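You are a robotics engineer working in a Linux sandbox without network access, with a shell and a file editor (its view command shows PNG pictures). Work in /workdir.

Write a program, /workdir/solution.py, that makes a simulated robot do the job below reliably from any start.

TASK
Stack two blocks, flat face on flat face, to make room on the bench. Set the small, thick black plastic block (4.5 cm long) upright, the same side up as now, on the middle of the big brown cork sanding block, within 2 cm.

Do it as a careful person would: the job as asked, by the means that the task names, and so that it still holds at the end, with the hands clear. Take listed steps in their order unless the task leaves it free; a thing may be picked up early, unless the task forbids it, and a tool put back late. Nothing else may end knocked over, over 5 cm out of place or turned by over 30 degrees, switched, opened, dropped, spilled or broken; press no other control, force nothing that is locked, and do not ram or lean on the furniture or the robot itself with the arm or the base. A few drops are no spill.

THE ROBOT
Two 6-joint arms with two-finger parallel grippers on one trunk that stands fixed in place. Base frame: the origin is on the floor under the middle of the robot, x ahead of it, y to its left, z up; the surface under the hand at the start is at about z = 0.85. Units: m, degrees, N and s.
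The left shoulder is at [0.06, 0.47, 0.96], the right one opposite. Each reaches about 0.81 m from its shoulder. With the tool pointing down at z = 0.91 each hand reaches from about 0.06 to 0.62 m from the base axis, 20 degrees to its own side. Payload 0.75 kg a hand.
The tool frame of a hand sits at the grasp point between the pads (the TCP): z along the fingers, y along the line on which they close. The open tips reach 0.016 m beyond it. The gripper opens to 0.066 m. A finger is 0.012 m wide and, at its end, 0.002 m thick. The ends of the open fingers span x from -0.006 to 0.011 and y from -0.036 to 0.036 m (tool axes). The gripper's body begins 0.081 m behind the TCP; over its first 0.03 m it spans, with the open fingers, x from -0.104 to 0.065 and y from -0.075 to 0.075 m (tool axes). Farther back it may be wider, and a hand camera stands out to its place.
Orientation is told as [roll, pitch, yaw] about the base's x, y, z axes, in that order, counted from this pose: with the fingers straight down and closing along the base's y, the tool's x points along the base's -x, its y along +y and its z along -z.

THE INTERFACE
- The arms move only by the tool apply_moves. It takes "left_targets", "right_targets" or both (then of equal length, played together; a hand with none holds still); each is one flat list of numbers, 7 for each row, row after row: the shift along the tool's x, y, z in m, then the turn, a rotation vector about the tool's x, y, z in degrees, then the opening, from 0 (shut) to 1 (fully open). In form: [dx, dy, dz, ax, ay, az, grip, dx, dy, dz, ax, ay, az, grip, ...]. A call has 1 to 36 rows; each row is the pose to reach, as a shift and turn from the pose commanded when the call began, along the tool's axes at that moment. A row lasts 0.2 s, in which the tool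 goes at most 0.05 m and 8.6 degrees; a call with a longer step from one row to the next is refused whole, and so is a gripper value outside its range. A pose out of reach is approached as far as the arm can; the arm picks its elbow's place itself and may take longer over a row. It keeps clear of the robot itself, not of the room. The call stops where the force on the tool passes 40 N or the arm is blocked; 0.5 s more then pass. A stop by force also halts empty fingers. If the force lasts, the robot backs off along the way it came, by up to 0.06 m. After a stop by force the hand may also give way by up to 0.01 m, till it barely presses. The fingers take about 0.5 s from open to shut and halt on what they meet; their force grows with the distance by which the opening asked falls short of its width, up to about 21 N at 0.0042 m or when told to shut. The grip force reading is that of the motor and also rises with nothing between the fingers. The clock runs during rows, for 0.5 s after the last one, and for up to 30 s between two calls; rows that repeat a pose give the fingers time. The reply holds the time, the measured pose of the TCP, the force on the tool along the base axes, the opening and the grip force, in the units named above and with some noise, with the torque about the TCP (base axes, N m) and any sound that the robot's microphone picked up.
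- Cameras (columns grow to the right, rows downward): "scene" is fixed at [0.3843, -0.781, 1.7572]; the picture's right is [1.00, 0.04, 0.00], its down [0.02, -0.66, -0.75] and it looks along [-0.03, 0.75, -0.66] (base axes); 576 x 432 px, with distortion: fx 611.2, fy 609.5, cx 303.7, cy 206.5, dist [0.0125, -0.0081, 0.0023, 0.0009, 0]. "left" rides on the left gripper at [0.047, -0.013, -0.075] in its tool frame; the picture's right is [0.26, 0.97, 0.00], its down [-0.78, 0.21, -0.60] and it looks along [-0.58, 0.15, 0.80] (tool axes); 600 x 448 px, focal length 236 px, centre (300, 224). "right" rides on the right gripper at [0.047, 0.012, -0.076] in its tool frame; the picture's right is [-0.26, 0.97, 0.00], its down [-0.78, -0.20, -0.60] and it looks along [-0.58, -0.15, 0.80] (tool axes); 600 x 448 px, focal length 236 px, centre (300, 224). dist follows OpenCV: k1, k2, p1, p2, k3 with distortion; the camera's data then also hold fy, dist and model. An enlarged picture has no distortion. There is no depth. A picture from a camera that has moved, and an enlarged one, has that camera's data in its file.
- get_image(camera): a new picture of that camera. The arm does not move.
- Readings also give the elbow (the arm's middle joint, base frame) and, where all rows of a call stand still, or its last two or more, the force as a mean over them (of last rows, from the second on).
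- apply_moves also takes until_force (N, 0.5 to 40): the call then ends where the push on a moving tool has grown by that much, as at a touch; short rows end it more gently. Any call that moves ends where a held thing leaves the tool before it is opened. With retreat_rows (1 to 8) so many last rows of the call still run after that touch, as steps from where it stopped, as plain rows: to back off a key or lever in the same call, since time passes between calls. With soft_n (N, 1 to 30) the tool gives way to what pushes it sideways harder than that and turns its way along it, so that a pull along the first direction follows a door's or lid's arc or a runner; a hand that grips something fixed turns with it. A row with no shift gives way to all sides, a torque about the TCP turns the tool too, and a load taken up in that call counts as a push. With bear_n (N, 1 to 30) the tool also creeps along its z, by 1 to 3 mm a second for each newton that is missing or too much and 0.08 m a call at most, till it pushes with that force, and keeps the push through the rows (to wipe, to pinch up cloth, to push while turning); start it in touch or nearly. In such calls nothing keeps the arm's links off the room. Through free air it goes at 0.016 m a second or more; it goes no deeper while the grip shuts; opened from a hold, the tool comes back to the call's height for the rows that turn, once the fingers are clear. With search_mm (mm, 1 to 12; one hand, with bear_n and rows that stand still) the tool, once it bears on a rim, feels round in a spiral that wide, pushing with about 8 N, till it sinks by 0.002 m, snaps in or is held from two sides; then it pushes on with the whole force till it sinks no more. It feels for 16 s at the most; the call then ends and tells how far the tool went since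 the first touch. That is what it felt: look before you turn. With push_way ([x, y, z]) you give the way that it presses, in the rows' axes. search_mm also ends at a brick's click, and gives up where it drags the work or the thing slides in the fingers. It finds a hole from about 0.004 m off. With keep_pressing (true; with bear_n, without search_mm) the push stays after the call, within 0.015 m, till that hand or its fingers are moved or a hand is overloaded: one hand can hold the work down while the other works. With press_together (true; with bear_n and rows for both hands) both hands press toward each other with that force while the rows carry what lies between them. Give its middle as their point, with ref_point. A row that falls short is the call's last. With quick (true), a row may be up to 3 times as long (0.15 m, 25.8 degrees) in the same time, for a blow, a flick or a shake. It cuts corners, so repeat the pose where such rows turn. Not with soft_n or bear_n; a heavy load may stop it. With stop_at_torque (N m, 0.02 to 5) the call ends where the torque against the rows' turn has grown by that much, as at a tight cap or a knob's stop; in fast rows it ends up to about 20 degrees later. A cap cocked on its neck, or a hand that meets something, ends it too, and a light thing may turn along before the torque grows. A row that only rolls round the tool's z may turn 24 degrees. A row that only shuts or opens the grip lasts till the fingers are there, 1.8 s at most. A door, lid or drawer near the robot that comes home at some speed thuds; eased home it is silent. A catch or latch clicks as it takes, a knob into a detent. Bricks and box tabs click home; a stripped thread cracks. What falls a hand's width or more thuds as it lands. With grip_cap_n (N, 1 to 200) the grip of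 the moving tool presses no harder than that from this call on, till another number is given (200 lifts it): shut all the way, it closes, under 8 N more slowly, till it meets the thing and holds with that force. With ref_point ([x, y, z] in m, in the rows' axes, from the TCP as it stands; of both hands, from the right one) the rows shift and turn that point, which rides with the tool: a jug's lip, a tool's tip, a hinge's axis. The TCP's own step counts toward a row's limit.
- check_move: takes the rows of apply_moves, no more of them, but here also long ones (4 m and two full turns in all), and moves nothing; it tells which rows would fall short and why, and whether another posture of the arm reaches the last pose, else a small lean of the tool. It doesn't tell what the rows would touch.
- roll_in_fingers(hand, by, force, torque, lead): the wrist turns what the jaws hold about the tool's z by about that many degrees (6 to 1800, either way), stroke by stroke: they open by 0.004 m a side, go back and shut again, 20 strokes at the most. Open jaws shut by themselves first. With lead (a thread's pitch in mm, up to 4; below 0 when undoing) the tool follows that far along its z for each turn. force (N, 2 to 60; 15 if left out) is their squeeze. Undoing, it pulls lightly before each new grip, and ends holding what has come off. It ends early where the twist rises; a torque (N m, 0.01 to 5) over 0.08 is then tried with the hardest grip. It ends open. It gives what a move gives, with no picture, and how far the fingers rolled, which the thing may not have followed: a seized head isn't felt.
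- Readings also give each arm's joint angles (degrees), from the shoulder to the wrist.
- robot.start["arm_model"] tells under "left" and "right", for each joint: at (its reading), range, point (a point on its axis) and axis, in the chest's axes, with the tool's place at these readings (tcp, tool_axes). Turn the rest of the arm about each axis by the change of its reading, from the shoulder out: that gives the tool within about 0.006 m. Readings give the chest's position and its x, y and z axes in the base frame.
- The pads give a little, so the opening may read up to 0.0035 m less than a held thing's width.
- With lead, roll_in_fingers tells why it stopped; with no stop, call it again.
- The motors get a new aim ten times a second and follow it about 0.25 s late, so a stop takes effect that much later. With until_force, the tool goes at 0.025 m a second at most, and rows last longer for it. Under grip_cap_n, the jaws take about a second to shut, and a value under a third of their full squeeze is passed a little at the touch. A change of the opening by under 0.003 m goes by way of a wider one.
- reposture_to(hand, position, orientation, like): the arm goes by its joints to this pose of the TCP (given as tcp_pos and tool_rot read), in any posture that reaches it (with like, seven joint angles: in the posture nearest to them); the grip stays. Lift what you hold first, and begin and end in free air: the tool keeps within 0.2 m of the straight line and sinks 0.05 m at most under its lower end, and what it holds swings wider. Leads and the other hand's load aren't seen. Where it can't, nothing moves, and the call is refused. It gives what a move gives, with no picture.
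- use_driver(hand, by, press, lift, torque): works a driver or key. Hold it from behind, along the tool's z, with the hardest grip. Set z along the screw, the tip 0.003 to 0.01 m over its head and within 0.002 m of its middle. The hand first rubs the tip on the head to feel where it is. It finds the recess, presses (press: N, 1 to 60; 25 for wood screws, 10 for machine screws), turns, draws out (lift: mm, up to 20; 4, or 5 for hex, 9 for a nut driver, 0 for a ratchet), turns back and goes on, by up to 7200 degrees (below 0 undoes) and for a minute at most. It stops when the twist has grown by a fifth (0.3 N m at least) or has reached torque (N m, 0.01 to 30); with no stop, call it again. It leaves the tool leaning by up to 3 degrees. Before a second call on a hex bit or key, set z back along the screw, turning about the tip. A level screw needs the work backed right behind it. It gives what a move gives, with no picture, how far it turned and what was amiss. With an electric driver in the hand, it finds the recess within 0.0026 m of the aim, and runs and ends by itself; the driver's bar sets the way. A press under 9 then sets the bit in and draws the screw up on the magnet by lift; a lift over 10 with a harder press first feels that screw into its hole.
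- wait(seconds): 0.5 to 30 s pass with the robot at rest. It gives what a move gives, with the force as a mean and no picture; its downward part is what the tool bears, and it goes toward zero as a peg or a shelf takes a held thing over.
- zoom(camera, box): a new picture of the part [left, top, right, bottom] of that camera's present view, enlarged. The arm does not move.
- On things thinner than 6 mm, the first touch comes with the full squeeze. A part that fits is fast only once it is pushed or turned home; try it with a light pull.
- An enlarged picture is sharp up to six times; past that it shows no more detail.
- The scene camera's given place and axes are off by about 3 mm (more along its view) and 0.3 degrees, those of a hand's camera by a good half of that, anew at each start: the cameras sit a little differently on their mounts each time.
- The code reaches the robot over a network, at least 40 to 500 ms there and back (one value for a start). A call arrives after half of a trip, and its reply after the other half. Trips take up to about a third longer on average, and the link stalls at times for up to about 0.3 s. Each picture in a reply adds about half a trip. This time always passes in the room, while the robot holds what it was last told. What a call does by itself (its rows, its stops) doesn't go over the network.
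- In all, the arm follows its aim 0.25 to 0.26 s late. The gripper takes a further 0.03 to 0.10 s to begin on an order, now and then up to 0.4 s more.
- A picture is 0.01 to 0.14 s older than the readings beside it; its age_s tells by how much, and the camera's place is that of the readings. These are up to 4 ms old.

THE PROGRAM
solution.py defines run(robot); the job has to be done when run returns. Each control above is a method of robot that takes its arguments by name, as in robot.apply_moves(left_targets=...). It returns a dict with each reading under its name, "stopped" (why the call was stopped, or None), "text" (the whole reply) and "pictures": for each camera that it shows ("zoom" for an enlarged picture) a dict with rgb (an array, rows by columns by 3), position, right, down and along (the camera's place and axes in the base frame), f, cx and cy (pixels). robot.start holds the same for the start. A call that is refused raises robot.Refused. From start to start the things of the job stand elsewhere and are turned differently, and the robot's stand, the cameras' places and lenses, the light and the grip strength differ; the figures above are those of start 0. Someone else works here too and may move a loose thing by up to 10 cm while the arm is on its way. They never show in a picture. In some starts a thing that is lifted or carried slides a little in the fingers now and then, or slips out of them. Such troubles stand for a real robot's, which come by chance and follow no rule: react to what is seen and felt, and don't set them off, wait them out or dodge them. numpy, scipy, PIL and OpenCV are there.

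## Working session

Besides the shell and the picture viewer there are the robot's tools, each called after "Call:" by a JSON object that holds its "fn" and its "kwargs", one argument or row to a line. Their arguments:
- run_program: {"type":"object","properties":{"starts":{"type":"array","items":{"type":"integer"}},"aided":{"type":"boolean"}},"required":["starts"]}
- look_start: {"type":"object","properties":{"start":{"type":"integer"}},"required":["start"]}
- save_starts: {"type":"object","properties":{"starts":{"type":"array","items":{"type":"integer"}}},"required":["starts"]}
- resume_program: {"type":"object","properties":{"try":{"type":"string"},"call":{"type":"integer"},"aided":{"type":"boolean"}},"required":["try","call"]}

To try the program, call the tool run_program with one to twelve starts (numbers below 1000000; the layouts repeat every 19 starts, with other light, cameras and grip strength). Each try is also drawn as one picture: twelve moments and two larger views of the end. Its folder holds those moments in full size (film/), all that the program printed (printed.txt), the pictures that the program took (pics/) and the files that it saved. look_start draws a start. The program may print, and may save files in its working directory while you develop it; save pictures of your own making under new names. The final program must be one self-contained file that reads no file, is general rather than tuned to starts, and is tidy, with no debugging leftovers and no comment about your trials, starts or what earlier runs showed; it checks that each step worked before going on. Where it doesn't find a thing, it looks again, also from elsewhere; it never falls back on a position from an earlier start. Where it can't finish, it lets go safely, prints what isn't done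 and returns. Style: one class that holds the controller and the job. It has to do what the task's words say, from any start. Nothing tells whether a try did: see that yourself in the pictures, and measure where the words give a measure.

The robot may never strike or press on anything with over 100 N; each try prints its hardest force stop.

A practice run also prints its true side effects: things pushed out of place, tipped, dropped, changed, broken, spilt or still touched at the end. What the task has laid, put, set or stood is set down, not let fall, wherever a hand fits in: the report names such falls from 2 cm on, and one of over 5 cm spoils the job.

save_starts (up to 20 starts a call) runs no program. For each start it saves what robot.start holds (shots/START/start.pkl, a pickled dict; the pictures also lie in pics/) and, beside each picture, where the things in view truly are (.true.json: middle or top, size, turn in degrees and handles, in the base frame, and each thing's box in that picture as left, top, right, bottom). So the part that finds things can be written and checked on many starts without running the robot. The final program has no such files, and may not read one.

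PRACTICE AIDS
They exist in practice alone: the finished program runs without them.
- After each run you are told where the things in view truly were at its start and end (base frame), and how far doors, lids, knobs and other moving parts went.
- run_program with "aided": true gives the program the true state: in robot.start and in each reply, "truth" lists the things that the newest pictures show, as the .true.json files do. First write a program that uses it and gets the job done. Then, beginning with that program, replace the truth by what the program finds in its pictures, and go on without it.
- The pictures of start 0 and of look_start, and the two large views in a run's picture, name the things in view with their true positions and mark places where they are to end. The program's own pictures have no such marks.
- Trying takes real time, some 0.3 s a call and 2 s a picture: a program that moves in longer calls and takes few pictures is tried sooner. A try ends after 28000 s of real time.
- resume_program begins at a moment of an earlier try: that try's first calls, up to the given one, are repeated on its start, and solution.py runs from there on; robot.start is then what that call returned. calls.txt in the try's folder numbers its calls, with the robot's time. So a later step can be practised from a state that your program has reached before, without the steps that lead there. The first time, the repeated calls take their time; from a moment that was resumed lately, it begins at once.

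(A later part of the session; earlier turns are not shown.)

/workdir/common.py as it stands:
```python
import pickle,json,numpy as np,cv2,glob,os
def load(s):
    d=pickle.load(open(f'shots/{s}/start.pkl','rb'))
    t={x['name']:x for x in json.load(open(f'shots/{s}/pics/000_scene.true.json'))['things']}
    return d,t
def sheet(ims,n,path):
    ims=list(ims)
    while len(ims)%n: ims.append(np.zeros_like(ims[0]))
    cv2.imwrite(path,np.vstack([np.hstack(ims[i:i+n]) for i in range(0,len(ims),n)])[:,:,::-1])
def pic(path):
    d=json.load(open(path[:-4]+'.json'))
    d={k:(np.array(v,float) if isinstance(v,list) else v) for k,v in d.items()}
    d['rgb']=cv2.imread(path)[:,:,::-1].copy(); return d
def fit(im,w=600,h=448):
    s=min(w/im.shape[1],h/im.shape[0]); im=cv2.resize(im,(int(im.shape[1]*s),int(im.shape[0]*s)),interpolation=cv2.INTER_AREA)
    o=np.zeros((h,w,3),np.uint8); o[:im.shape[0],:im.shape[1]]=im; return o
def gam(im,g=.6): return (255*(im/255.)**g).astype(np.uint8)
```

Call:
{"fn": "run_program", "kwargs": {
  "starts": [1,9,10,11,12,13,14,15,16,17,18],
  "aided": true
}}

```text
start 1: the program ran to its end; ended at 246 s after 178 calls; force stops 0; side effects: none; picture: runs/006_start1/film.png
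truly, at the start (base frame, m): droop block middle [0.439, -0.037, 0.858], turned -90.0 degrees; sanding block middle [0.454, 0.053, 0.865], turned 58.0 degrees; pliers handle middle [0.289, 0.292, 0.858], turned to 0.0 degrees (shut 0.0, open 32.0); hex driver middle [0.489, 0.267, 0.859], turned 1.0 degrees; pliers middle [0.296, 0.323, 0.857], turned -153.0 degrees; nylon spacer middle [0.523, 0.214, 0.852], turned -86.0 degrees; pack C connector middle [0.556, -0.111, 0.879], turned to -0.0 degrees (shut 0.0, open 40.0); battery pack middle [0.556, -0.097, 0.869], turned -90.0 degrees; body clip middle [0.331, 0.404, 0.914], turned -65.0 degrees; right body post middle [0.335, 0.405, 0.909], turned to -0.0 degrees (shut -90.0, open 90.0); charging lead plug middle [0.565, -0.223, 0.853], turned 0.0 degrees; hook and loop roll middle [0.618, 0.254, 0.856], turned -86.0 degrees; front wheel middle [0.278, 0.453, 0.896], turned -86.0 degrees; pack D connector middle [0.656, -0.111, 0.879], turned to -0.0 degrees (shut 0.0, open 40.0); battery pack middle [0.656, -0.097, 0.869], turned -90.0 degrees; black charging lead middle [0.626, -0.308, 0.854]
truly, at the end (base frame, m): droop block middle [0.535, 0.047, 0.888], turned -131.0 degrees; sanding block middle [0.536, 0.047, 0.865], turned 53.0 degrees; pliers middle [0.296, 0.323, 0.857], turned -153.0 degrees; pliers handle middle [0.289, 0.292, 0.858], turned to 0.0 degrees (shut 0.0, open 32.0); model car middle [0.384, 0.569, 0.936], turned -90.0 degrees; hex driver middle [0.489, 0.267, 0.859], turned 1.0 degrees; steering wheel middle [0.565, -0.544, 1.002], turned to 0.0 degrees (shut 0.0, open 35.0); transmitter power switch middle [0.607, -0.483, 1.042], slid to 0.0 (shut 0.0, open 0.008); steering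 trim knob middle [0.607, -0.532, 1.043], turned to -0.0 degrees (shut -90.0, open 90.0); throttle trigger middle [0.61, -0.491, 0.951], turned to -0.0 degrees (shut 0.0, open 24.0); nylon spacer middle [0.523, 0.214, 0.852], turned -86.0 degrees; radio transmitter middle [0.61, -0.518, 0.966], turned -90.0 degrees; charging lead plug middle [0.565, -0.223, 0.853], turned 0.0 degrees; work mat middle [0.539, 0.605, 0.851], turned -90.0 degrees
truly, parts that move: pliers handle turns from 0 (shut) to 32 (open) degrees: 0 at the start, 0 to 0 on the way, 0 at the end; pack C connector turns from 0 (shut) to 40 (open) degrees: -0 at the start, -0 to -0 on the way, -0 at the end; right body post turns from -90 (shut) to 90 (open) degrees: -0 at the start, -0 to -0 on the way, -0 at the end; pack D connector turns from 0 (shut) to 40 (open) degrees: -0 at the start, -0 to -0 on the way, -0 at the end; charger start key slides from 0 (shut) to 2 (open) mm: -0 at the start, -0 to -0 on the way, -0 at the end; steering wheel turns from 0 (shut) to 35 (open) degrees: 0 at the start, 0 to 0 on the way, 0 at the end; charger mode switch slides from 0 (shut) to 14 (open) mm: 0 at the start, 0 to 0 on the way, 0 at the end; transmitter power switch slides from 0 (shut) to 8 (open) mm: 0 at the start, 0 to 0 on the way, 0 at the end
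Setback: the block slipped out.
Done: the block lies 6 mm from the cork's middle.

start 9: the program ran to its end; ended at 119 s after 82 calls; force stops 0; side effects: none; picture: runs/006_start9/film.png
truly, at the start (base frame, m): droop block middle [0.356, -0.121, 0.858], turned -90.0 degrees; sanding block middle [0.418, 0.028, 0.865], turned 70.0 degrees; hex driver middle [0.489, 0.267, 0.859], turned 1.0 degrees; pliers handle middle [0.289, 0.292, 0.858], turned to 0.0 degrees (shut 0.0, open 32.0); nylon spacer middle [0.523, 0.214, 0.852], turned -86.0 degrees; pliers middle [0.296, 0.323, 0.857], turned -153.0 degrees; pack C connector middle [0.556, -0.111, 0.879], turned to -0.0 degrees (shut 0.0, open 40.0); battery pack middle [0.556, -0.097, 0.869], turned -90.0 degrees; charging lead plug middle [0.565, -0.223, 0.853], turned 0.0 degrees; hook and loop roll middle [0.618, 0.254, 0.856], turned -86.0 degrees; pack D connector middle [0.656, -0.111, 0.879], turned to -0.0 degrees (shut 0.0, open 40.0); front wheel middle [0.481, 0.466, 0.896], turned 94.0 degrees; battery pack middle [0.656, -0.097, 0.869], turned -90.0 degrees; black charging lead middle [0.626, -0.308, 0.854]; red charging lead middle [0.623, -0.315, 0.853]; transmitter power switch middle [0.607, -0.483, 1.042], slid to 0.0 (shut 0.0, open 0.008)
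truly, at the end (base frame, m): droop block middle [0.419, 0.028, 0.888], turned -89.0 degrees; sanding block middle [0.418, 0.028, 0.865], turned 70.0 degrees; steering wheel middle [0.566, -0.544, 1.002], turned to 0.0 degrees (shut 0.0, open 35.0); transmitter power switch middle [0.607, -0.483, 1.042], slid to 0.0 (shut 0.0, open 0.008); steering trim knob middle [0.607, -0.532, 1.043], turned to -0.0 degrees (shut -90.0, open 90.0); throttle trigger middle [0.61, -0.491, 0.951], turned to -0.0 degrees (shut 0.0, open 24.0); radio transmitter middle [0.61, -0.518, 0.966], turned -90.0 degrees; charging lead plug middle [0.565, -0.223, 0.853], turned 0.0 degrees
truly, parts that move: pliers handle turns from 0 (shut) to 32 (open) degrees: 0 at the start, 0 to 0 on the way, 0 at the end; pack C connector turns from 0 (shut) to 40 (open) degrees: -0 at the start, -0 to -0 on the way, -0 at the end; pack D connector turns from 0 (shut) to 40 (open) degrees: -0 at the start, -0 to -0 on the way, -0 at the end; transmitter power switch slides from 0 (shut) to 8 (open) mm: 0 at the start, 0 to 0 on the way, 0 at the end; steering wheel turns from 0 (shut) to 35 (open) degrees: 0 at the start, 0 to 0 on the way, 0 at the end; throttle trigger turns from 0 (shut) to 24 (open) degrees: -0 at the start, -0 to -0 on the way, -0 at the end; steering trim knob turns from -90 (shut) to 90 (open) degrees: -0 at the start, -0 to -0 on the way, -0 at the end; charger mode switch slides from 0 (shut) to 14 (open) mm: 0 at the start, 0 to 0 on the way, 0 at the end
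Setback: the block is no longer where it was.
Done: the block lies 1 mm from the cork's middle.

start 10: the program ran to its end; ended at 157 s after 93 calls; force stops 0; side effects: none; picture: runs/006_start10/film.png
truly, at the start (base frame, m): droop block middle [0.459, -0.125, 0.858], turned -90.0 degrees; sanding block middle [0.52, 0.068, 0.865], turned -49.0 degrees; pliers handle middle [0.389, 0.342, 0.858], turned to 0.0 degrees (shut 0.0, open 32.0); pliers middle [0.396, 0.373, 0.857], turned -153.0 degrees; pack C connector middle [0.656, -0.061, 0.879], turned to -0.0 degrees (shut 0.0, open 40.0); battery pack middle [0.656, -0.047, 0.869], turned -90.0 degrees; charging lead plug middle [0.665, -0.173, 0.853], turned 0.0 degrees; hex driver middle [0.589, 0.317, 0.859], turned 1.0 degrees; front wheel middle [0.378, 0.503, 0.896], turned -86.0 degrees
truly, at the end (base frame, m): droop block middle [0.516, 0.064, 0.888], turned -89.0 degrees; sanding block middle [0.52, 0.068, 0.865], turned -49.0 degrees; hex driver middle [0.589, 0.317, 0.859], turned 1.0 degrees; steering wheel middle [0.666, -0.494, 1.002], turned to 0.0 degrees (shut 0.0, open 35.0)
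truly, parts that move: pliers handle turns from 0 (shut) to 32 (open) degrees: 0 at the start, 0 to 0 on the way, 0 at the end; pack C connector turns from 0 (shut) to 40 (open) degrees: -0 at the start, -0 to -0 on the way, -0 at the end; left body post turns from -90 (shut) to 90 (open) degrees: -0 at the start, -0 to -0 on the way, -0 at the end; pack A connector turns from 0 (shut) to 40 (open) degrees: -0 at the start, -0 to -0 on the way, -0 at the end; left steering knuckle turns from -14 (shut) to 14 (open) degrees: 0 at the start, 0 to 0 on the way, 0 at the end; pack D connector turns from 0 (shut) to 40 (open) degrees: -0 at the start, -0 to -0 on the way, -0 at the end; steering wheel turns from 0 (shut) to 35 (open) degrees: 0 at the start, 0 to 0 on the way, 0 at the end; charger start key slides from 0 (shut) to 2 (open) mm: -0 at the start, -0 to -0 on the way, -0 at the end
Done: the block lies 8 mm from the cork's middle.

start 11: the program ran to its end; ended at 214 s after 116 calls; force stops 0; side effects: none; picture: runs/006_start11/film.png
truly, at the start (base frame, m): droop block middle [0.544, -0.116, 0.858], turned -90.0 degrees; sanding block middle [0.425, 0.109, 0.865], turned 88.0 degrees; pliers handle middle [0.339, 0.342, 0.858], turned to 0.0 degrees (shut 0.0, open 32.0); yellow-ringed spare front wheel middle [0.61, -0.6, 0.867], turned -90.0 degrees; truer switch middle [0.644, -0.696, 0.89], slid to 0.0 (shut 0.0, open 0.012); pliers middle [0.346, 0.373, 0.857], turned -153.0 degrees; truing lever middle [0.676, -0.747, 1.005], turned to -0.0 degrees (shut 0.0, open 28.0); steering wheel middle [0.616, -0.494, 1.002], turned to 0.0 degrees (shut 0.0, open 35.0); truer arbor middle [0.683, -0.77, 0.92], turned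 to -0.0 degrees (shut 0.0, open 360.0); hex driver middle [0.539, 0.317, 0.859], turned 1.0 degrees; steering trim knob middle [0.657, -0.482, 1.043], turned to -0.0 degrees (shut -90.0, open 90.0); tyre truer middle [0.7, -0.77, 0.91], turned -90.0 degrees; radio transmitter middle [0.66, -0.468, 0.966], turned -90.0 degrees; pack C connector middle [0.606, -0.061, 0.879], turned to -0.0 degrees (shut 0.0, open 40.0); battery pack middle [0.606, -0.047, 0.869], turned -90.0 degrees; front wheel middle [0.328, 0.503, 0.896], turned -86.0 degrees
truly, at the end (base frame, m): droop block middle [0.422, 0.11, 0.888], turned -114.0 degrees; sanding block middle [0.421, 0.11, 0.865], turned 88.0 degrees; front wheel middle [0.328, 0.503, 0.896], turned -86.0 degrees; pliers middle [0.346, 0.373, 0.857], turned -153.0 degrees; pliers handle middle [0.339, 0.342, 0.858], turned to 0.0 degrees (shut 0.0, open 32.0); right front battery strap middle [0.349, 0.59, 0.895], turned -90.0 degrees; pack A connector middle [0.343, 0.634, 0.907], turned to -0.0 degrees (shut 0.0, open 40.0); battery pack middle [0.338, 0.648, 0.9], turned -86.0 degrees; hex driver middle [0.539, 0.317, 0.859], turned 1.0 degrees; right rear battery strap middle [0.343, 0.683, 0.896], turned -90.0 degrees; front wheel middle [0.531, 0.516, 0.896], turned 94.0 degrees; model car middle [0.434, 0.619, 0.936], turned -90.0 degrees; left front battery strap middle [0.512, 0.605, 0.895], turned -90.0 degrees; nylon spacer middle [0.573, 0.264, 0.852], turned -86.0 degrees; pack B connector middle [0.518, 0.651, 0.907], turned to -0.0 degrees (shut 0.0, open 40.0); battery pack middle [0.508, 0.659, 0.897], turned -86.0 degrees
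truly, parts that move: pliers handle turns from 0 (shut) to 32 (open) degrees: 0 at the start, 0 to 0 on the way, 0 at the end; truer switch slides from 0 (shut) to 12 (open) mm: 0 at the start, 0 to 0 on the way, 0 at the end; truing lever turns from 0 (shut) to 28 (open) degrees: -0 at the start, -0 to -0 on the way, -0 at the end; steering wheel turns from 0 (shut) to 35 (open) degrees: 0 at the start, 0 to 0 on the way, 0 at the end; truer arbor turns from 0 (shut) to 360 (open) degrees: -0 at the start, -0 to -0 on the way, -0 at the end; steering trim knob turns from -90 (shut) to 90 (open) degrees: -0 at the start, -0 to -0 on the way, -0 at the end; pack C connector turns from 0 (shut) to 40 (open) degrees: -0 at the start, -0 to -0 on the way, -0 at the end; left body post turns from -90 (shut) to 90 (open) degrees: -0 at the start, -0 to -0 on the way, -0 at the end
Setback: the block is no longer where it was.
Done: the block lies 3 mm from the cork's middle.

start 12: the program ran to its end; ended at 156 s after 101 calls; force stops 0; side effects: none; picture: runs/006_start12/film.png
truly, at the start (base frame, m): droop block middle [0.542, -0.018, 0.858], turned -90.0 degrees; sanding block middle [0.455, 0.167, 0.865], turned -36.0 degrees; pliers handle middle [0.339, 0.392, 0.858], turned to 0.0 degrees (shut 0.0, open 32.0); pliers middle [0.346, 0.423, 0.857], turned -153.0 degrees; hex driver middle [0.539, 0.367, 0.859], turned 1.0 degrees; body clip middle [0.381, 0.504, 0.914], turned -65.0 degrees; right body post middle [0.385, 0.505, 0.909], turned to -0.0 degrees (shut -90.0, open 90.0); nylon spacer middle [0.573, 0.314, 0.852], turned -86.0 degrees; pack C connector middle [0.606, -0.011, 0.879], turned to -0.0 degrees (shut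 0.0, open 40.0); battery pack middle [0.606, 0.003, 0.869], turned -90.0 degrees; charging lead plug middle [0.615, -0.123, 0.853], turned 0.0 degrees; front wheel middle [0.328, 0.553, 0.896], turned -86.0 degrees; hook and loop roll middle [0.668, 0.354, 0.856], turned -86.0 degrees; red charging lead middle [0.673, -0.215, 0.853]; black charging lead middle [0.676, -0.208, 0.854]; pack D connector middle [0.706, -0.011, 0.879], turned to -0.0 degrees (shut 0.0, open 40.0)
truly, at the end (base frame, m): droop block middle [0.453, 0.166, 0.888], turned -90.0 degrees; sanding block middle [0.455, 0.167, 0.865], turned -36.0 degrees; pliers middle [0.346, 0.423, 0.857], turned -153.0 degrees; pliers handle middle [0.339, 0.392, 0.858], turned to 0.0 degrees (shut 0.0, open 32.0); hex driver middle [0.539, 0.367, 0.859], turned 1.0 degrees; steering wheel middle [0.616, -0.444, 1.002], turned to 0.0 degrees (shut 0.0, open 35.0); model car middle [0.434, 0.669, 0.936], turned -90.0 degrees; transmitter power switch middle [0.657, -0.383, 1.042], slid to 0.0 (shut 0.0, open 0.008); steering trim knob middle [0.657, -0.432, 1.043], turned to -0.0 degrees (shut -90.0, open 90.0); throttle trigger middle [0.66, -0.391, 0.951], turned to -0.0 degrees (shut 0.0, open 24.0); radio transmitter middle [0.66, -0.418, 0.966], turned -90.0 degrees
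truly, parts that move: pliers handle turns from 0 (shut) to 32 (open) degrees: 0 at the start, 0 to 0 on the way, 0 at the end; right body post turns from -90 (shut) to 90 (open) degrees: -0 at the start, -0 to -0 on the way, -0 at the end; pack C connector turns from 0 (shut) to 40 (open) degrees: -0 at the start, -0 to -0 on the way, -0 at the end; pack D connector turns from 0 (shut) to 40 (open) degrees: -0 at the start, -0 to -0 on the way, -0 at the end; left steering knuckle turns from -14 (shut) to 14 (open) degrees: 0 at the start, 0 to 0 on the way, 0 at the end; steering wheel turns from 0 (shut) to 35 (open) degrees: 0 at the start, 0 to 0 on the way, 0 at the end; transmitter power switch slides from 0 (shut) to 8 (open) mm: 0 at the start, 0 to 0 on the way, 0 at the end; charger start key slides from 0 (shut) to 2 (open) mm: -0 at the start, -0 to -0 on the way, -0 at the end
Setback: the block is no longer where it was.
Done: the block lies 3 mm from the cork's middle.

start 13: the program ran to its end; ended at 109 s after 59 calls; force stops 0; side effects: none; picture: runs/006_start13/film.png
truly, at the start (base frame, m): droop block middle [0.496, -0.108, 0.858], turned -90.0 degrees; sanding block middle [0.392, 0.094, 0.865], turned -93.0 degrees; hex driver middle [0.489, 0.317, 0.859], turned 1.0 degrees; pliers handle middle [0.289, 0.342, 0.858], turned to 0.0 degrees (shut 0.0, open 32.0); nylon spacer middle [0.523, 0.264, 0.852], turned -86.0 degrees; pack C connector middle [0.556, -0.061, 0.879], turned to -0.0 degrees (shut 0.0, open 40.0); pliers middle [0.296, 0.373, 0.857], turned -153.0 degrees; battery pack middle [0.556, -0.047, 0.869], turned -90.0 degrees; charging lead plug middle [0.565, -0.173, 0.853], turned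 0.0 degrees; body clip middle [0.331, 0.454, 0.914], turned -65.0 degrees; right body post middle [0.335, 0.455, 0.909], turned to -0.0 degrees (shut -90.0, open 90.0); left body post middle [0.426, 0.459, 0.909], turned to -0.0 degrees (shut -90.0, open 90.0); body clip middle [0.424, 0.463, 0.914], turned -144.0 degrees; hook and loop roll middle [0.618, 0.304, 0.856], turned -86.0 degrees; red charging lead middle [0.623, -0.265, 0.853]; black charging lead middle [0.626, -0.258, 0.854]
truly, at the end (base frame, m): droop block middle [0.39, 0.094, 0.888], turned -32.0 degrees; sanding block middle [0.392, 0.094, 0.865], turned -93.0 degrees; body clip middle [0.331, 0.454, 0.914], turned -65.0 degrees; right body post middle [0.335, 0.455, 0.909], turned to -0.0 degrees (shut -90.0, open 90.0); front wheel middle [0.278, 0.503, 0.896], turned -86.0 degrees; pliers middle [0.296, 0.373, 0.857], turned -153.0 degrees; pliers handle middle [0.289, 0.342, 0.858], turned to 0.0 degrees (shut 0.0, open 32.0); body clip middle [0.424, 0.463, 0.914], turned -144.0 degrees; left body post middle [0.426, 0.459, 0.909], turned to -0.0 degrees (shut -90.0, open 90.0); right front battery strap middle [0.299, 0.59, 0.895], turned -90.0 degrees; pack A connector middle [0.293, 0.634, 0.907], turned to -0.0 degrees (shut 0.0, open 40.0); hex driver middle [0.489, 0.317, 0.859], turned 1.0 degrees; battery pack middle [0.288, 0.648, 0.9], turned -86.0 degrees; front wheel middle [0.481, 0.516, 0.896], turned 94.0 degrees; model car middle [0.384, 0.619, 0.936], turned -90.0 degrees; car stand middle [0.372, 0.618, 0.863], turned -90.0 degrees
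truly, parts that move: pliers handle turns from 0 (shut) to 32 (open) degrees: 0 at the start, 0 to 0 on the way, 0 at the end; pack C connector turns from 0 (shut) to 40 (open) degrees: -0 at the start, -0 to -0 on the way, -0 at the end; right body post turns from -90 (shut) to 90 (open) degrees: -0 at the start, -0 to -0 on the way, -0 at the end; left body post turns from -90 (shut) to 90 (open) degrees: -0 at the start, -0 to -0 on the way, -0 at the end; pack A connector turns from 0 (shut) to 40 (open) degrees: -0 at the start, -0 to -0 on the way, -0 at the end; pack D connector turns from 0 (shut) to 40 (open) degrees: -0 at the start, -0 to -0 on the way, -0 at the end; charger mode switch slides from 0 (shut) to 14 (open) mm: 0 at the start, 0 to 0 on the way, 0 at the end
Done: the block lies 2 mm from the cork's middle.

start 14: the program ran to its end; ended at 153 s after 103 calls; force stops 0; side effects: none; picture: runs/006_start14/film.png
truly, at the start (base frame, m): droop block middle [0.555, -0.086, 0.858], turned -90.0 degrees; sanding block middle [0.462, 0.156, 0.865], turned -120.0 degrees; pliers handle middle [0.389, 0.392, 0.858], turned to 0.0 degrees (shut 0.0, open 32.0); hex driver middle [0.589, 0.367, 0.859], turned 1.0 degrees; pliers middle [0.396, 0.423, 0.857], turned -153.0 degrees; body clip middle [0.431, 0.504, 0.914], turned -65.0 degrees; right body post middle [0.436, 0.505, 0.909], turned to -0.0 degrees (shut -90.0, open 90.0); nylon spacer middle [0.623, 0.314, 0.852], turned -86.0 degrees; front wheel middle [0.378, 0.553, 0.896], turned -86.0 degrees; hook and loop roll middle [0.718, 0.354, 0.856], turned -86.0 degrees; front wheel middle [0.581, 0.565, 0.896], turned 94.0 degrees; pack C connector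 middle [0.656, -0.011, 0.879], turned to -0.0 degrees (shut 0.0, open 40.0); battery pack middle [0.656, 0.003, 0.869], turned -90.0 degrees; car stand middle [0.472, 0.668, 0.863], turned -90.0 degrees; battery pack middle [0.388, 0.698, 0.9], turned -87.0 degrees; model car middle [0.484, 0.669, 0.936], turned -90.0 degrees
truly, at the end (base frame, m): droop block middle [0.464, 0.155, 0.888], turned -91.0 degrees; sanding block middle [0.463, 0.154, 0.865], turned -120.0 degrees; pliers middle [0.396, 0.423, 0.857], turned -153.0 degrees; pliers handle middle [0.389, 0.392, 0.858], turned to 0.0 degrees (shut 0.0, open 32.0); hex driver middle [0.589, 0.367, 0.859], turned 1.0 degrees; model car middle [0.484, 0.669, 0.936], turned -90.0 degrees; steering wheel middle [0.665, -0.444, 1.002], turned to 0.0 degrees (shut 0.0, open 35.0)
truly, parts that move: pliers handle turns from 0 (shut) to 32 (open) degrees: 0 at the start, 0 to 0 on the way, 0 at the end; right body post turns from -90 (shut) to 90 (open) degrees: -0 at the start, -0 to -0 on the way, -0 at the end; pack C connector turns from 0 (shut) to 40 (open) degrees: -0 at the start, -0 to -0 on the way, -0 at the end; pack D connector turns from 0 (shut) to 40 (open) degrees: -0 at the start, -0 to -0 on the way, -0 at the end; transmitter power switch slides from 0 (shut) to 8 (open) mm: 0 at the start, 0 to 0 on the way, 0 at the end; throttle trigger turns from 0 (shut) to 24 (open) degrees: -0 at the start, -0 to -0 on the way, -0 at the end; charger start key slides from 0 (shut) to 2 (open) mm: -0 at the start, -0 to -0 on the way, -0 at the end; charger stop key slides from 0 (shut) to 2 (open) mm: -0 at the start, -0 to -0 on the way, -0 at the end
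Setback: the block is no longer where it was.
Done: the block lies 1 mm from the cork's middle.

start 15: the program ran to its end; ended at 99 s after 74 calls; force stops 0; side effects: none; picture: runs/006_start15/film.png
truly, at the start (base frame, m): droop block middle [0.383, 0.021, 0.858], turned -90.0 degrees; sanding block middle [0.501, 0.15, 0.865], turned 83.0 degrees; pliers handle middle [0.339, 0.342, 0.858], turned to 0.0 degrees (shut 0.0, open 32.0); pliers middle [0.346, 0.373, 0.857], turned -153.0 degrees; right body post middle [0.386, 0.455, 0.909], turned to -0.0 degrees (shut -90.0, open 90.0); hex driver middle [0.539, 0.317, 0.859], turned 1.0 degrees; pack C connector middle [0.606, -0.061, 0.879], turned to -0.0 degrees (shut 0.0, open 40.0); front wheel middle [0.328, 0.503, 0.896], turned -86.0 degrees; left body post middle [0.476, 0.459, 0.909], turned to -0.0 degrees (shut -90.0, open 90.0); battery pack middle [0.606, -0.047, 0.869], turned -90.0 degrees; nylon spacer middle [0.573, 0.264, 0.852], turned -86.0 degrees; charging lead plug middle [0.615, -0.173, 0.853], turned 0.0 degrees; red battery lead middle [0.344, 0.579, 0.908]; black battery lead middle [0.35, 0.579, 0.909]
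truly, at the end (base frame, m): droop block middle [0.502, 0.146, 0.888], turned -126.0 degrees; sanding block middle [0.501, 0.149, 0.865], turned 83.0 degrees; right body post middle [0.386, 0.455, 0.909], turned to -0.0 degrees (shut -90.0, open 90.0); front wheel middle [0.328, 0.503, 0.896], turned -86.0 degrees; pliers middle [0.346, 0.373, 0.857], turned -153.0 degrees; pliers handle middle [0.339, 0.342, 0.858], turned to 0.0 degrees (shut 0.0, open 32.0); red battery lead middle [0.344, 0.579, 0.908]; right front battery strap middle [0.349, 0.59, 0.895], turned -90.0 degrees; left body post middle [0.476, 0.459, 0.909], turned to -0.0 degrees (shut -90.0, open 90.0); right battery plug middle [0.344, 0.61, 0.907], turned 3.0 degrees; pack A connector middle [0.343, 0.634, 0.907], turned to -0.0 degrees (shut 0.0, open 40.0); battery pack middle [0.338, 0.648, 0.9], turned -87.0 degrees; hex driver middle [0.539, 0.317, 0.859], turned 1.0 degrees; right rear battery strap middle [0.343, 0.683, 0.896], turned -90.0 degrees; front wheel middle [0.531, 0.515, 0.896], turned 94.0 degrees; model car middle [0.434, 0.619, 0.936], turned -90.0 degrees
truly, parts that move: pliers handle turns from 0 (shut) to 32 (open) degrees: 0 at the start, 0 to 0 on the way, 0 at the end; right body post turns from -90 (shut) to 90 (open) degrees: -0 at the start, -0 to -0 on the way, -0 at the end; pack C connector turns from 0 (shut) to 40 (open) degrees: -0 at the start, -0 to -0 on the way, -0 at the end; left body post turns from -90 (shut) to 90 (open) degrees: -0 at the start, -0 to -0 on the way, -0 at the end; pack A connector turns from 0 (shut) to 40 (open) degrees: -0 at the start, -0 to -0 on the way, -0 at the end; steering wheel turns from 0 (shut) to 35 (open)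 degrees: 0 at the start, 0 to 0 on the way, 0 at the end; pack D connector turns from 0 (shut) to 40 (open) degrees: -0 at the start, -0 to -0 on the way, -0 at the end
Setback: the left arm cannot reach that far.
Done: the block lies 2 mm from the cork's middle.

start 16: the program ran to its end; ended at 420 s after 292 calls; force stops 0; side effects: droop block tipped; picture: runs/006_start16/film.png
truly, at the start (base frame, m): droop block middle [0.469, 0.071, 0.858], turned -90.0 degrees; sanding block middle [0.519, 0.164, 0.865], turned -58.0 degrees; pack C connector middle [0.606, -0.061, 0.879], turned to -0.0 degrees (shut 0.0, open 40.0); pliers handle middle [0.339, 0.342, 0.858], turned to 0.0 degrees (shut 0.0, open 32.0); battery pack middle [0.606, -0.047, 0.869], turned -90.0 degrees; pliers middle [0.346, 0.373, 0.857], turned -153.0 degrees; body clip middle [0.381, 0.454, 0.914], turned -65.0 degrees; charging lead plug middle [0.615, -0.173, 0.853], turned 0.0 degrees; right body post middle [0.386, 0.455, 0.909], turned to -0.0 degrees (shut -90.0, open 90.0); hex driver middle [0.539, 0.317, 0.859], turned 1.0 degrees; front wheel middle [0.328, 0.503, 0.896], turned -86.0 degrees; right steering knuckle middle [0.334, 0.503, 0.896], turned to 0.0 degrees (shut -14.0, open 14.0); left body post middle [0.476, 0.459, 0.909], turned to -0.0 degrees (shut -90.0, open 90.0); pack D connector middle [0.706, -0.061, 0.879], turned to -0.0 degrees (shut 0.0, open 40.0); battery pack middle [0.706, -0.047, 0.869], turned -90.0 degrees; nylon spacer middle [0.573, 0.264, 0.852], turned -86.0 degrees
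truly, at the end (base frame, m): droop block middle [0.46, 0.149, 0.872], turned -82.0 degrees; sanding block middle [0.52, 0.164, 0.865], turned -58.0 degrees; pack C connector middle [0.606, -0.061, 0.879], turned to -0.0 degrees (shut 0.0, open 40.0); battery pack middle [0.606, -0.047, 0.869], turned -90.0 degrees; charging lead plug middle [0.615, -0.173, 0.853], turned 0.0 degrees; pack D connector middle [0.706, -0.061, 0.879], turned to -0.0 degrees (shut 0.0, open 40.0); battery pack middle [0.706, -0.047, 0.869], turned -90.0 degrees; body clip middle [0.381, 0.454, 0.914], turned -65.0 degrees; right body post middle [0.386, 0.455, 0.909], turned to -0.0 degrees (shut -90.0, open 90.0); black charging lead middle [0.676, -0.259, 0.854]; front wheel middle [0.328, 0.503, 0.896], turned -86.0 degrees; red charging lead middle [0.673, -0.265, 0.853]; right steering knuckle middle [0.334, 0.503, 0.896], turned to 0.0 degrees (shut -14.0, open 14.0); pliers middle [0.346, 0.373, 0.857], turned -153.0 degrees; pliers handle middle [0.339, 0.342, 0.858], turned to 0.0 degrees (shut 0.0, open 32.0); wire offcut middle [0.368, 0.429, 0.85], turned -86.0 degrees
truly, parts that move: pack C connector turns from 0 (shut) to 40 (open) degrees: -0 at the start, -0 to -0 on the way, -0 at the end; pliers handle turns from 0 (shut) to 32 (open) degrees: 0 at the start, 0 to 0 on the way, 0 at the end; right body post turns from -90 (shut) to 90 (open) degrees: -0 at the start, -0 to -0 on the way, -0 at the end; right steering knuckle turns from -14 (shut) to 14 (open) degrees: 0 at the start, 0 to 0 on the way, 0 at the end; left body post turns from -90 (shut) to 90 (open) degrees: -0 at the start, -0 to -0 on the way, -0 at the end; pack D connector turns from 0 (shut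) to 40 (open) degrees: -0 at the start, -0 to -0 on the way, -0 at the end; pack A connector turns from 0 (shut) to 40 (open) degrees: -0 at the start, -0 to -0 on the way, -0 at the end; left steering knuckle turns from -14 (shut) to 14 (open) degrees: 0 at the start, 0 to 0 on the way, 0 at the end
Setback: the left arm cannot reach that far.
Setback: the left arm cannot reach that far.
Setback: the cork is no longer where it was.
Setback: the block has been moved.
Setback: the blocks are out of reach.
Setback: the blocks are out of reach.
Setback: the block is no longer where it was.
Setback: the block is no longer where it was.
Setback: the block is no longer where it was.
Setback: the block is no longer where it was.
Not done: the black block was not seen on the middle of the cork block.

start 17: the program ran to its end; ended at 67 s after 53 calls; force stops 0; side effects: none; picture: runs/006_start17/film.png
truly, at the start (base frame, m): droop block middle [0.334, 0.042, 0.858], turned -90.0 degrees; sanding block middle [0.477, 0.177, 0.865], turned -156.0 degrees; pliers handle middle [0.339, 0.392, 0.858], turned to 0.0 degrees (shut 0.0, open 32.0); pliers middle [0.346, 0.423, 0.857], turned -153.0 degrees; body clip middle [0.381, 0.504, 0.914], turned -65.0 degrees; pack C connector middle [0.606, -0.011, 0.879], turned to -0.0 degrees (shut 0.0, open 40.0); hex driver middle [0.539, 0.367, 0.859], turned 1.0 degrees; right body post middle [0.385, 0.505, 0.909], turned to -0.0 degrees (shut -90.0, open 90.0); battery pack middle [0.606, 0.003, 0.869], turned -90.0 degrees; left body post middle [0.476, 0.509, 0.909], turned to -0.0 degrees (shut -90.0, open 90.0); charging lead plug middle [0.615, -0.123, 0.853], turned 0.0 degrees; front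 wheel middle [0.328, 0.553, 0.896], turned -86.0 degrees; nylon spacer middle [0.573, 0.314, 0.852], turned -86.0 degrees; pack D connector middle [0.706, -0.011, 0.879], turned to -0.0 degrees (shut 0.0, open 40.0); battery pack middle [0.706, 0.003, 0.869], turned -90.0 degrees; black battery lead middle [0.35, 0.629, 0.909]
truly, at the end (base frame, m): droop block middle [0.476, 0.174, 0.888], turned -90.0 degrees; sanding block middle [0.477, 0.177, 0.865], turned -156.0 degrees; pliers middle [0.346, 0.423, 0.857], turned -153.0 degrees; pliers handle middle [0.339, 0.392, 0.858], turned to 0.0 degrees (shut 0.0, open 32.0); right body post middle [0.385, 0.505, 0.909], turned to -0.0 degrees (shut -90.0, open 90.0); front wheel middle [0.328, 0.553, 0.896], turned -86.0 degrees; left body post middle [0.476, 0.509, 0.909], turned to -0.0 degrees (shut -90.0, open 90.0); right front battery strap middle [0.349, 0.64, 0.895], turned -90.0 degrees; hex driver middle [0.539, 0.367, 0.859], turned 1.0 degrees; right battery plug middle [0.344, 0.66, 0.907], turned 4.0 degrees; pack A connector middle [0.343, 0.684, 0.907], turned to -0.0 degrees (shut 0.0, open 40.0); battery pack middle [0.338, 0.698, 0.9], turned -86.0 degrees; steering wheel middle [0.616, -0.444, 1.002], turned to 0.0 degrees (shut 0.0, open 35.0); front wheel middle [0.531, 0.566, 0.896], turned 94.0 degrees; car stand middle [0.422, 0.668, 0.863], turned -90.0 degrees; model car middle [0.434, 0.669, 0.936], turned -90.0 degrees
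truly, parts that move: pliers handle turns from 0 (shut) to 32 (open) degrees: 0 at the start, 0 to 0 on the way, 0 at the end; pack C connector turns from 0 (shut) to 40 (open) degrees: -0 at the start, -0 to -0 on the way, -0 at the end; right body post turns from -90 (shut) to 90 (open) degrees: -0 at the start, -0 to -0 on the way, -0 at the end; left body post turns from -90 (shut) to 90 (open) degrees: -0 at the start, -0 to -0 on the way, -0 at the end; pack D connector turns from 0 (shut) to 40 (open) degrees: -0 at the start, -0 to -0 on the way, -0 at the end; pack A connector turns from 0 (shut) to 40 (open) degrees: -0 at the start, -0 to -0 on the way, -0 at the end; left steering knuckle turns from -14 (shut) to 14 (open) degrees: 0 at the start, 0 to 0 on the way, 0 at the end; steering wheel turns from 0 (shut) to 35 (open) degrees: 0 at the start, 0 to 0 on the way, 0 at the end
Done: the block lies 2 mm from the cork's middle.

start 18: the program ran to its end; ended at 91 s after 77 calls; force stops 0; side effects: none; picture: runs/006_start18/film.png
truly, at the start (base frame, m): droop block middle [0.499, 0.043, 0.858], turned -90.0 degrees; sanding block middle [0.35, 0.133, 0.865], turned 52.0 degrees; pliers handle middle [0.339, 0.342, 0.858], turned to 0.0 degrees (shut 0.0, open 32.0); pliers middle [0.346, 0.373, 0.857], turned -153.0 degrees; body clip middle [0.381, 0.454, 0.914], turned -65.0 degrees; right body post middle [0.386, 0.455, 0.909], turned to -0.0 degrees (shut -90.0, open 90.0); hex driver middle [0.539, 0.317, 0.859], turned 1.0 degrees; front wheel middle [0.328, 0.503, 0.896], turned -86.0 degrees; pack C connector middle [0.606, -0.061, 0.879], turned to -0.0 degrees (shut 0.0, open 40.0); battery pack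 middle [0.606, -0.047, 0.869], turned -90.0 degrees; charging lead plug middle [0.615, -0.173, 0.853], turned 0.0 degrees; left steering knuckle middle [0.525, 0.515, 0.896], turned to 0.0 degrees (shut -14.0, open 14.0); front wheel middle [0.531, 0.515, 0.896], turned 94.0 degrees; black battery lead middle [0.35, 0.579, 0.909]; red battery lead middle [0.344, 0.579, 0.908]; right front battery strap middle [0.349, 0.59, 0.895], turned -90.0 degrees
truly, at the end (base frame, m): droop block middle [0.351, 0.127, 0.888], turned -38.0 degrees; sanding block middle [0.35, 0.133, 0.865], turned 52.0 degrees; pliers middle [0.346, 0.373, 0.857], turned -153.0 degrees; pliers handle middle [0.339, 0.342, 0.858], turned to 0.0 degrees (shut 0.0, open 32.0); hex driver middle [0.539, 0.317, 0.859], turned 1.0 degrees; model car middle [0.434, 0.619, 0.936], turned -90.0 degrees; steering wheel middle [0.615, -0.494, 1.002], turned to 0.0 degrees (shut 0.0, open 35.0); transmitter power switch middle [0.657, -0.433, 1.042], slid to 0.0 (shut 0.0, open 0.008); steering trim knob middle [0.657, -0.482, 1.043], turned to -0.0 degrees (shut -90.0, open 90.0); throttle trigger middle [0.66, -0.441, 0.951], turned to -0.0 degrees (shut 0.0, open 24.0); radio transmitter middle [0.66, -0.468, 0.966], turned -90.0 degrees
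truly, parts that move: pliers handle turns from 0 (shut) to 32 (open) degrees: 0 at the start, 0 to 0 on the way, 0 at the end; right body post turns from -90 (shut) to 90 (open) degrees: -0 at the start, -0 to -0 on the way, -0 at the end; pack C connector turns from 0 (shut) to 40 (open) degrees: -0 at the start, -0 to -0 on the way, -0 at the end; left steering knuckle turns from -14 (shut) to 14 (open) degrees: 0 at the start, 0 to 0 on the way, 0 at the end; pack D connector turns from 0 (shut) to 40 (open) degrees: -0 at the start, -0 to -0 on the way, -0 at the end; cooling fan turns from 0 (shut) to 360 (open) degrees: 0 at the start, 0 to 0 on the way, 0 at the end; charger start key slides from 0 (shut) to 2 (open) mm: -0 at the start, -0 to -0 on the way, -0 at the end; charger stop key slides from 0 (shut) to 2 (open) mm: -0 at the start, -0 to -0 on the way, -0 at the end
Setback: the block is no longer where it was.
Done: the block lies 6 mm from the cork's middle.
```

```bash
cd /workdir && cat > tr.sh <<'E'
#!/bin/bash
# compact trace: tr.sh run t0 t1
awk -v a=${2:-0} -v b=${3:-9999} '{ if ($1 ~ /^[0-9.]+$/) t=$1; if (t>=a && t<=b) print }' runs/$1/trace.txt | grep -v -e "  fit " -e "stack_offset" -e "clear_hands  -> " -e "sight_block .* ->" | sed -E 's/ +TRUTH droop block/  B/; s/ +TRUTH sanding block/  C/; s/([0-9])\.[0-9]([] |,])/\1\2/g; s/ +/ /g' | cut -c1-170
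E
chmod +x tr.sh; ./tr.sh 006_start16 9 175 | grep -v "steer . at \[2[456]" | awk '/steer/{if(prev ~ /steer/ && n++%2) {prev=$0; next}} {print; prev=$0}' | head -150
```

```text
 pic 0 scene
 pic 1 scene
9 find_in_scene cork -> [517 160 850|0 0 122]
 pic 2 scene
9 find_in_scene block -> [466 68 850|0 0 -0]
9 plan -> {cost=0.237 hand=left site=[466 68 850|0 0 -0] tilt=0.087 width=0.024 opening=0.058 goal=[517 160 880|-0 -0 -0] on_cork=True}
19 steer l at [442 84 1008|0 -4 -0] err [-0 -0 -1] F [-22, 25, -12] gap 66.0/0
20 steer l at [458 69 953|0 -4 -0] err [-0 0 -2] F [-11, 10, -1] gap 66.0/0
 pic 3 left
20 find_by_hand left block -> [472 83 850|6 -0 3]
22 steer l at [467 78 909|6 -5 3] err [ 0 -0. 0] F [-20, 23, -3] gap 66.0/0
 pic 4 left
22 find_by_hand left block -> [477 82 845|7 11 5]
24 set_fingers l at [467 77 907|6 -5 3] err F [-13, 14, -2] gap 58.0/0
24 steer RAISED the left arm cannot reach that far
24 pick RAISED the left arm cannot reach that far
26 steer l at [447 91 957|7 -4 2] err [-1. 1 -9] F [-2, 3, -10] gap 58.0/0
29 steer l at [434 102 1008|6 -5 2] err [-0 0 -1] F [21, -25, 10] gap 66.1/0
 pic 5 scene
 pic 6 scene
35 find_in_scene cork -> [517 160 850|0 0 122]
 pic 7 scene
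35 find_in_scene block -> [466 68 850|0 0 -0]
35 plan -> {cost=0.937 hand=left site=[466 68 850|0 0 -0] tilt=0.087 width=0.024 opening=0.058 goal=[517 160 880|-0 -0 -0] on_cork=True}
44 steer l at [442 84 1009|-0 -5 -0] err [-0 -0 -0] F [-22, 23, -11] gap 66.1/0
 pic 8 left
46 find_by_hand left block -> [473 83 847|2 -1 2]
48 steer l at [467 81 905|2 -6 2] err [ 0 0 -0] F [5, -5, 7] gap 66.1/0
 pic 9 left
48 find_by_hand left block -> [477 81 844|4 11 4]
50 set_fingers l at [467 81 904|2 -6 2] err F [3, -4, 6] gap 58.1/0
50 steer RAISED the left arm cannot reach that far
50 pick RAISED the left arm cannot reach that far
52 steer l at [463 82 959|2 -6 2] err [-0 1 -5] F [-15, 16, -8] gap 58.1/0
53 steer l at [446 97 1011|2 -6 2] err [-1 0 1] F [-2, 2, -10] gap 66.0/0
 pic 10 scene
 pic 11 scene
61 find_in_scene cork -> [517 160 850|0 0 122]
 pic 12 scene
61 find_in_scene block -> [466 68 850|0 0 -0]
70 steer l at [436 68 1019|-0 -11 0] err [ 0 -0 5] F [-20, 24, -12] gap 66.0/0
 pic 13 left
70 find_by_hand left cork -> [517 182 852|-0 -2 125]
70 find_by_hand left block -> None
70 find_by_hand left block -> [474 86 847|1 -2 2]
72 steer l at [452 85 1004|0 -10 0] err [-0 -1 -5] F [19, -23, 6] gap 66.0/0
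73 steer l at [453 87 960|0 -11 0] err [ 0 1. -4] F [21, -23, 4] gap 66.0/0
 pic 14 left
73 find_by_hand left block -> [480 83 839|1 7 3]
73 search_by_hand block -> [480 83 850|0 0 3]
73 plan -> {cost=3.243 hand=left site=[480 83 850|0 0 3] tilt=0.087 width=0.024 opening=0.058 goal=[517 160 880|-0 -0 3] on_cork=True}
76 steer l at [454 87 1015|0 -11 0] err [ 0 -0 5] F [-20, 23, -11] gap 66.0/0
78 steer l at [474 80 961|-1 -5 3] err [ 2 -2 5] F [-13, 12, -1] gap 66.0/0
 pic 15 left
78 find_by_hand left block -> [477 82 837|-2 -1 2]
81 steer l at [469 84 894|-2 -6 2] err [-1 -0 -0] F [23, -22, 0] gap 66.0/0
 pic 16 left
81 find_by_hand left block -> [473 79 846|0 -2 2]
83 set_fingers l at [469 84 895|-2 -6 3] err F [22, -22, 1] gap 58.0/0
84 steer l at [468 78 891|0 -7 1] err [-1 -1 3] F [-17, 18, -3] gap 58.0/0
86 steer l at [470 78 887|0 -7 2] err [ 0 -0 0. ] F [5, -7, 5] gap 58.0/0
89 steer l at [471 80 867|0 -7 2] err [-0 0 -1] F [-1, 1, 5] gap 58.0/0
91 steer l at [471 80 867|0 -7 2] err [-0 0 2] F [5, -6, 12] gap 58.0/1
93 touch_down left -> 0.004
 B ([0.468, 0.075, 0.858], -90, 0)
95 set_fingers l at [471 80 866|0 -7 2] err F [5, -7, 3] gap 23.0/33
95 pick -> [472 80 850|0 -2 2]
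 B ([0.468, 0.077, 0.868], -90, 0)
96 steer l at [471 81 876|-0 -7 2] err [-0 0 -3] F [-0, 0, -8] gap 23.0/33
 B ([0.467, 0.077, 0.87], -90, 0)
97 steer l at [471 82 878|0 -7 2] err [-0 1 -1] F [-10, 9, -7] gap 23.0/34
 B ([0.469, 0.075, 0.902], -90, 0)
99 steer l at [472 79 911|-0 -7 2] err [ 1. -1 1] F [-2, 2, -8] gap 23.0/33
 B ([0.486, 0.153, 0.902], -90, 1)
101 steer l at [488 157 910|-0 -7 2] err [0. 0 1] F [20, -17, 0] gap 23.0/33
101 carry -> [509 158 880|0 -2 2]
 pic 17 left
101 find_by_hand left cork -> None
101 sight_cork -> None
101 centre_on_cork RAISED the cork is no longer where it was
 B ([0.486, 0.154, 0.901], -90, 1)
102 steer l at [488 158 909|-0 -7 2] err [0 0 0] F [7, -4, 3] gap 23.0/33
 B ([0.485, 0.154, 0.898], -90, 1)
103 steer l at [488 158 907|-0 -8 2] err [-0 0 0] F [8, -5, 5] gap 23.0/32
 B ([0.485, 0.154, 0.897], -90, 1)
105 steer l at [487 158 906|-0 -8 2] err [-0 1. 1] F [-0, 0, 3] gap 23.0/33
 B ([0.485, 0.154, 0.894], -90, 1)
106 steer l at [488 158 903|-0 -7 2] err [-0 0 0] F [-0, -0, 5] gap 23.0/34
 B ([0.485, 0.154, 0.892], -90, 1)
107 steer l at [488 158 900|-0 -7 2] err [-0 0 0] F [4, -3, 6] gap 23.0/33
 B ([0.485, 0.154, 0.89], -90, 1)
108 steer l at [488 158 898|-0 -7 2] err [ 0. 0 -0] F [0, -1, 5] gap 23.0/33
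 B ([0.486, 0.153, 0.888], -90, 1)
109 steer l at [488 158 896|-0 -7 2] err [0 0 0] F [1, -0, 6] gap 23.0/33
110 steer l at [489 157 896|-0 -8 2] err [0 0 2] F [1, -2, 9] gap 23.0/33
 B ([0.487, 0.153, 0.888], -90, 1)
111 steer l at [490 157 896|-0 -8 2] err [ 1 -0 4. ] F [6, -4, 11] gap 23.0/33
 B ([0.488, 0.152, 0.888], -90, 1)
112 steer l at [490 156 896|-0 -8 1] err [ 2 -0 5] F [8, -6, 13] gap 23.0/33
 B ([0.488, 0.152, 0.888], -90, 2)
 C ([0.52, 0.163, 0.865], -58, 0)
113 steer l at [491 156 896|-0 -8 2] err [ 3. -1 7] F [9, -7, 16] gap 23.0/33
 B ([0.489, 0.152, 0.888], -90, 2)
 C ([0.52, 0.164, 0.865], -58, 0)
114 touch_down left -> 0.030
 B ([0.46, 0.149, 0.872], -82, 90)
116 set_fingers l at [491 156 897|-0 -8 2] err F [-10, 7, -2] gap 31.9/0
118 steer l at [487 158 958|-1 -8 2] err [0 1 1] F [-2, 2, -10] gap 31.9/0
120 steer l at [487 157 1011|-0 -8 2] err [0 0 1] F [-15, 14, -10] gap 65.7/0
 pic 18 scene
 pic 19 scene
126 find_in_scene cork -> [517 160 850|0 0 122]
 pic 20 scene
 pic 21 scene
 pic 22 scene
 pic 23 scene
 pic 24 scene
126 find_in_scene block -> None
135 steer l at [462 156 1014|0 -11 0] err [1 0. 0] F [-17, 14, -8] gap 65.7/0
 pic 25 left
135 find_by_hand left cork -> [521 179 849|1 -2 125]
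135 find_by_hand left block -> None
135 find_by_hand left block -> None
138 steer l at [351 60 1014|0 -11 0] err [2 0 0] F [-11, 20, -9] gap 65.7/0
 pic 26 left
138 find_by_hand left cork -> [521 188 854|-0 -1 124]
138 find_by_hand left block -> None
138 find_by_hand left block -> None
142 steer l at [463 84 1014|0 -11 0] err [0 0 0] F [-22, 23, -13] gap 65.7/0
 pic 27 left
142 find_by_hand left cork -> [518 179 851|-0 -3 125]
142 find_by_hand left block -> None
142 find_by_hand left block -> [466 174 843|-2 2 66]
146 steer l at [446 173 1012|-0 -11 0] err [ 0 -0 2] F [18, -16, 6] gap 65.7/0
 pic 28 left
147 find_by_hand left block -> None
149 steer l at [445 175 1009|-0 -11 -0] err [-1 0 -0] F [0, -0, -10] gap 65.7/0
157 steer r at [348 -60 1013|-0 -11 -0] err [-0 0. -0] F [-10, -20, -6] gap 65.9/0
 pic 29 right
157 find_by_hand right cork -> None
157 find_by_hand right block -> None
160 steer r at [461 -86 1012|0 -11 0] err [-1. -1 -1] F [-22, -22, -10] gap 65.9/0
 pic 30 right
160 find_by_hand right cork -> None
160 find_by_hand right block -> [582 -40 873|-6 1 88]
162 steer r at [481 -110 1000|-0 -10 0] err [ 0 -0 -9] F [25, 24, 8] gap 65.9/0
 pic 31 right
163 find_by_hand right block -> [581 -66 871|-4 4 87]
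163 search_by_hand block -> [581 -66 850|0 0 87]
163 plan -> {cost=12.822 hand=right site=[581 -66 850|0 0 -3] tilt=0.698 width=0.045 opening=0.066 goal=[416 0 850|0 0 -20] on_cork=False}
```

```bash
cd /workdir && grep -e "^22\..*fit" -e "^101\..*fit" -e "^16[03]\..*fit block" runs/006_start16/trace.txt; python show.py -l 4 400 006_start16:4,17,20,31
```

```text
22.4   fit block ([474.1 80.9 848.9|3.9 -2.1 2.8] 0.963 0.000)
22.4   fit block ([473.7 81.3 849.5|6.5 -0.5 3.2] 0.953 0.000)
22.4   fit block ([477.6 82.6 845.6|7.4 11.0 5.5] 0.982 0.000)
22.4   fit block ([479.3 82.2 842.6|-1.0 -7.3 -176.4] 0.971 0.004)
101.1   fit cork ([509.3 160.2 862.2|-2.8 0.8 122.9] 0.440 0.296)
101.1   fit cork ([500.1 181.6 864.3|3.1 -0.1 -70.2] 0.361 0.194)
101.1   fit cork ([515.3 153.2 861.3|-2.7 1.0 122.4] 0.391 0.309)
101.1   fit cork ([531.6 213.7 836.0|1.6 1.8 -145.5] 0.362 0.435)
101.1   fit cork ([585.9 98.1 849.0|-0.7 2.7 130.5] 0.058 0.720)
160.5   fit block ([520.0 -60.0 850.0|0.0 0.0 0.0] 0.000 0.000)
160.5   fit block ([589.1 -63.0 865.6|-4.3 -0.8 90.7] 0.684 0.235)
160.5   fit block ([591.5 -82.3 863.2|-3.4 1.1 90.9] 0.524 0.286)
160.5   fit block ([606.6 -103.1 849.7|1.1 0.7 130.3] 0.383 0.315)
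160.5   fit block ([582.2 -40.4 873.8|-6.2 1.9 88.5] 0.705 0.228)
163.9   fit block ([581.5 -43.5 871.5|-5.3 1.4 86.7] 0.441 0.559)
163.9   fit block ([581.5 -66.1 871.3|-4.1 4.3 87.0] 0.707 0.260)
163.9   fit block ([576.2 -85.6 878.3|-6.2 6.9 87.7] 0.670 0.284)
163.9   fit block ([581.4 -57.6 871.4|-4.3 2.5 88.5] 0.608 0.387)
163.9   fit block ([531.9 -32.0 909.1|10.6 10.1 -103.0] 0.421 0.413)
```

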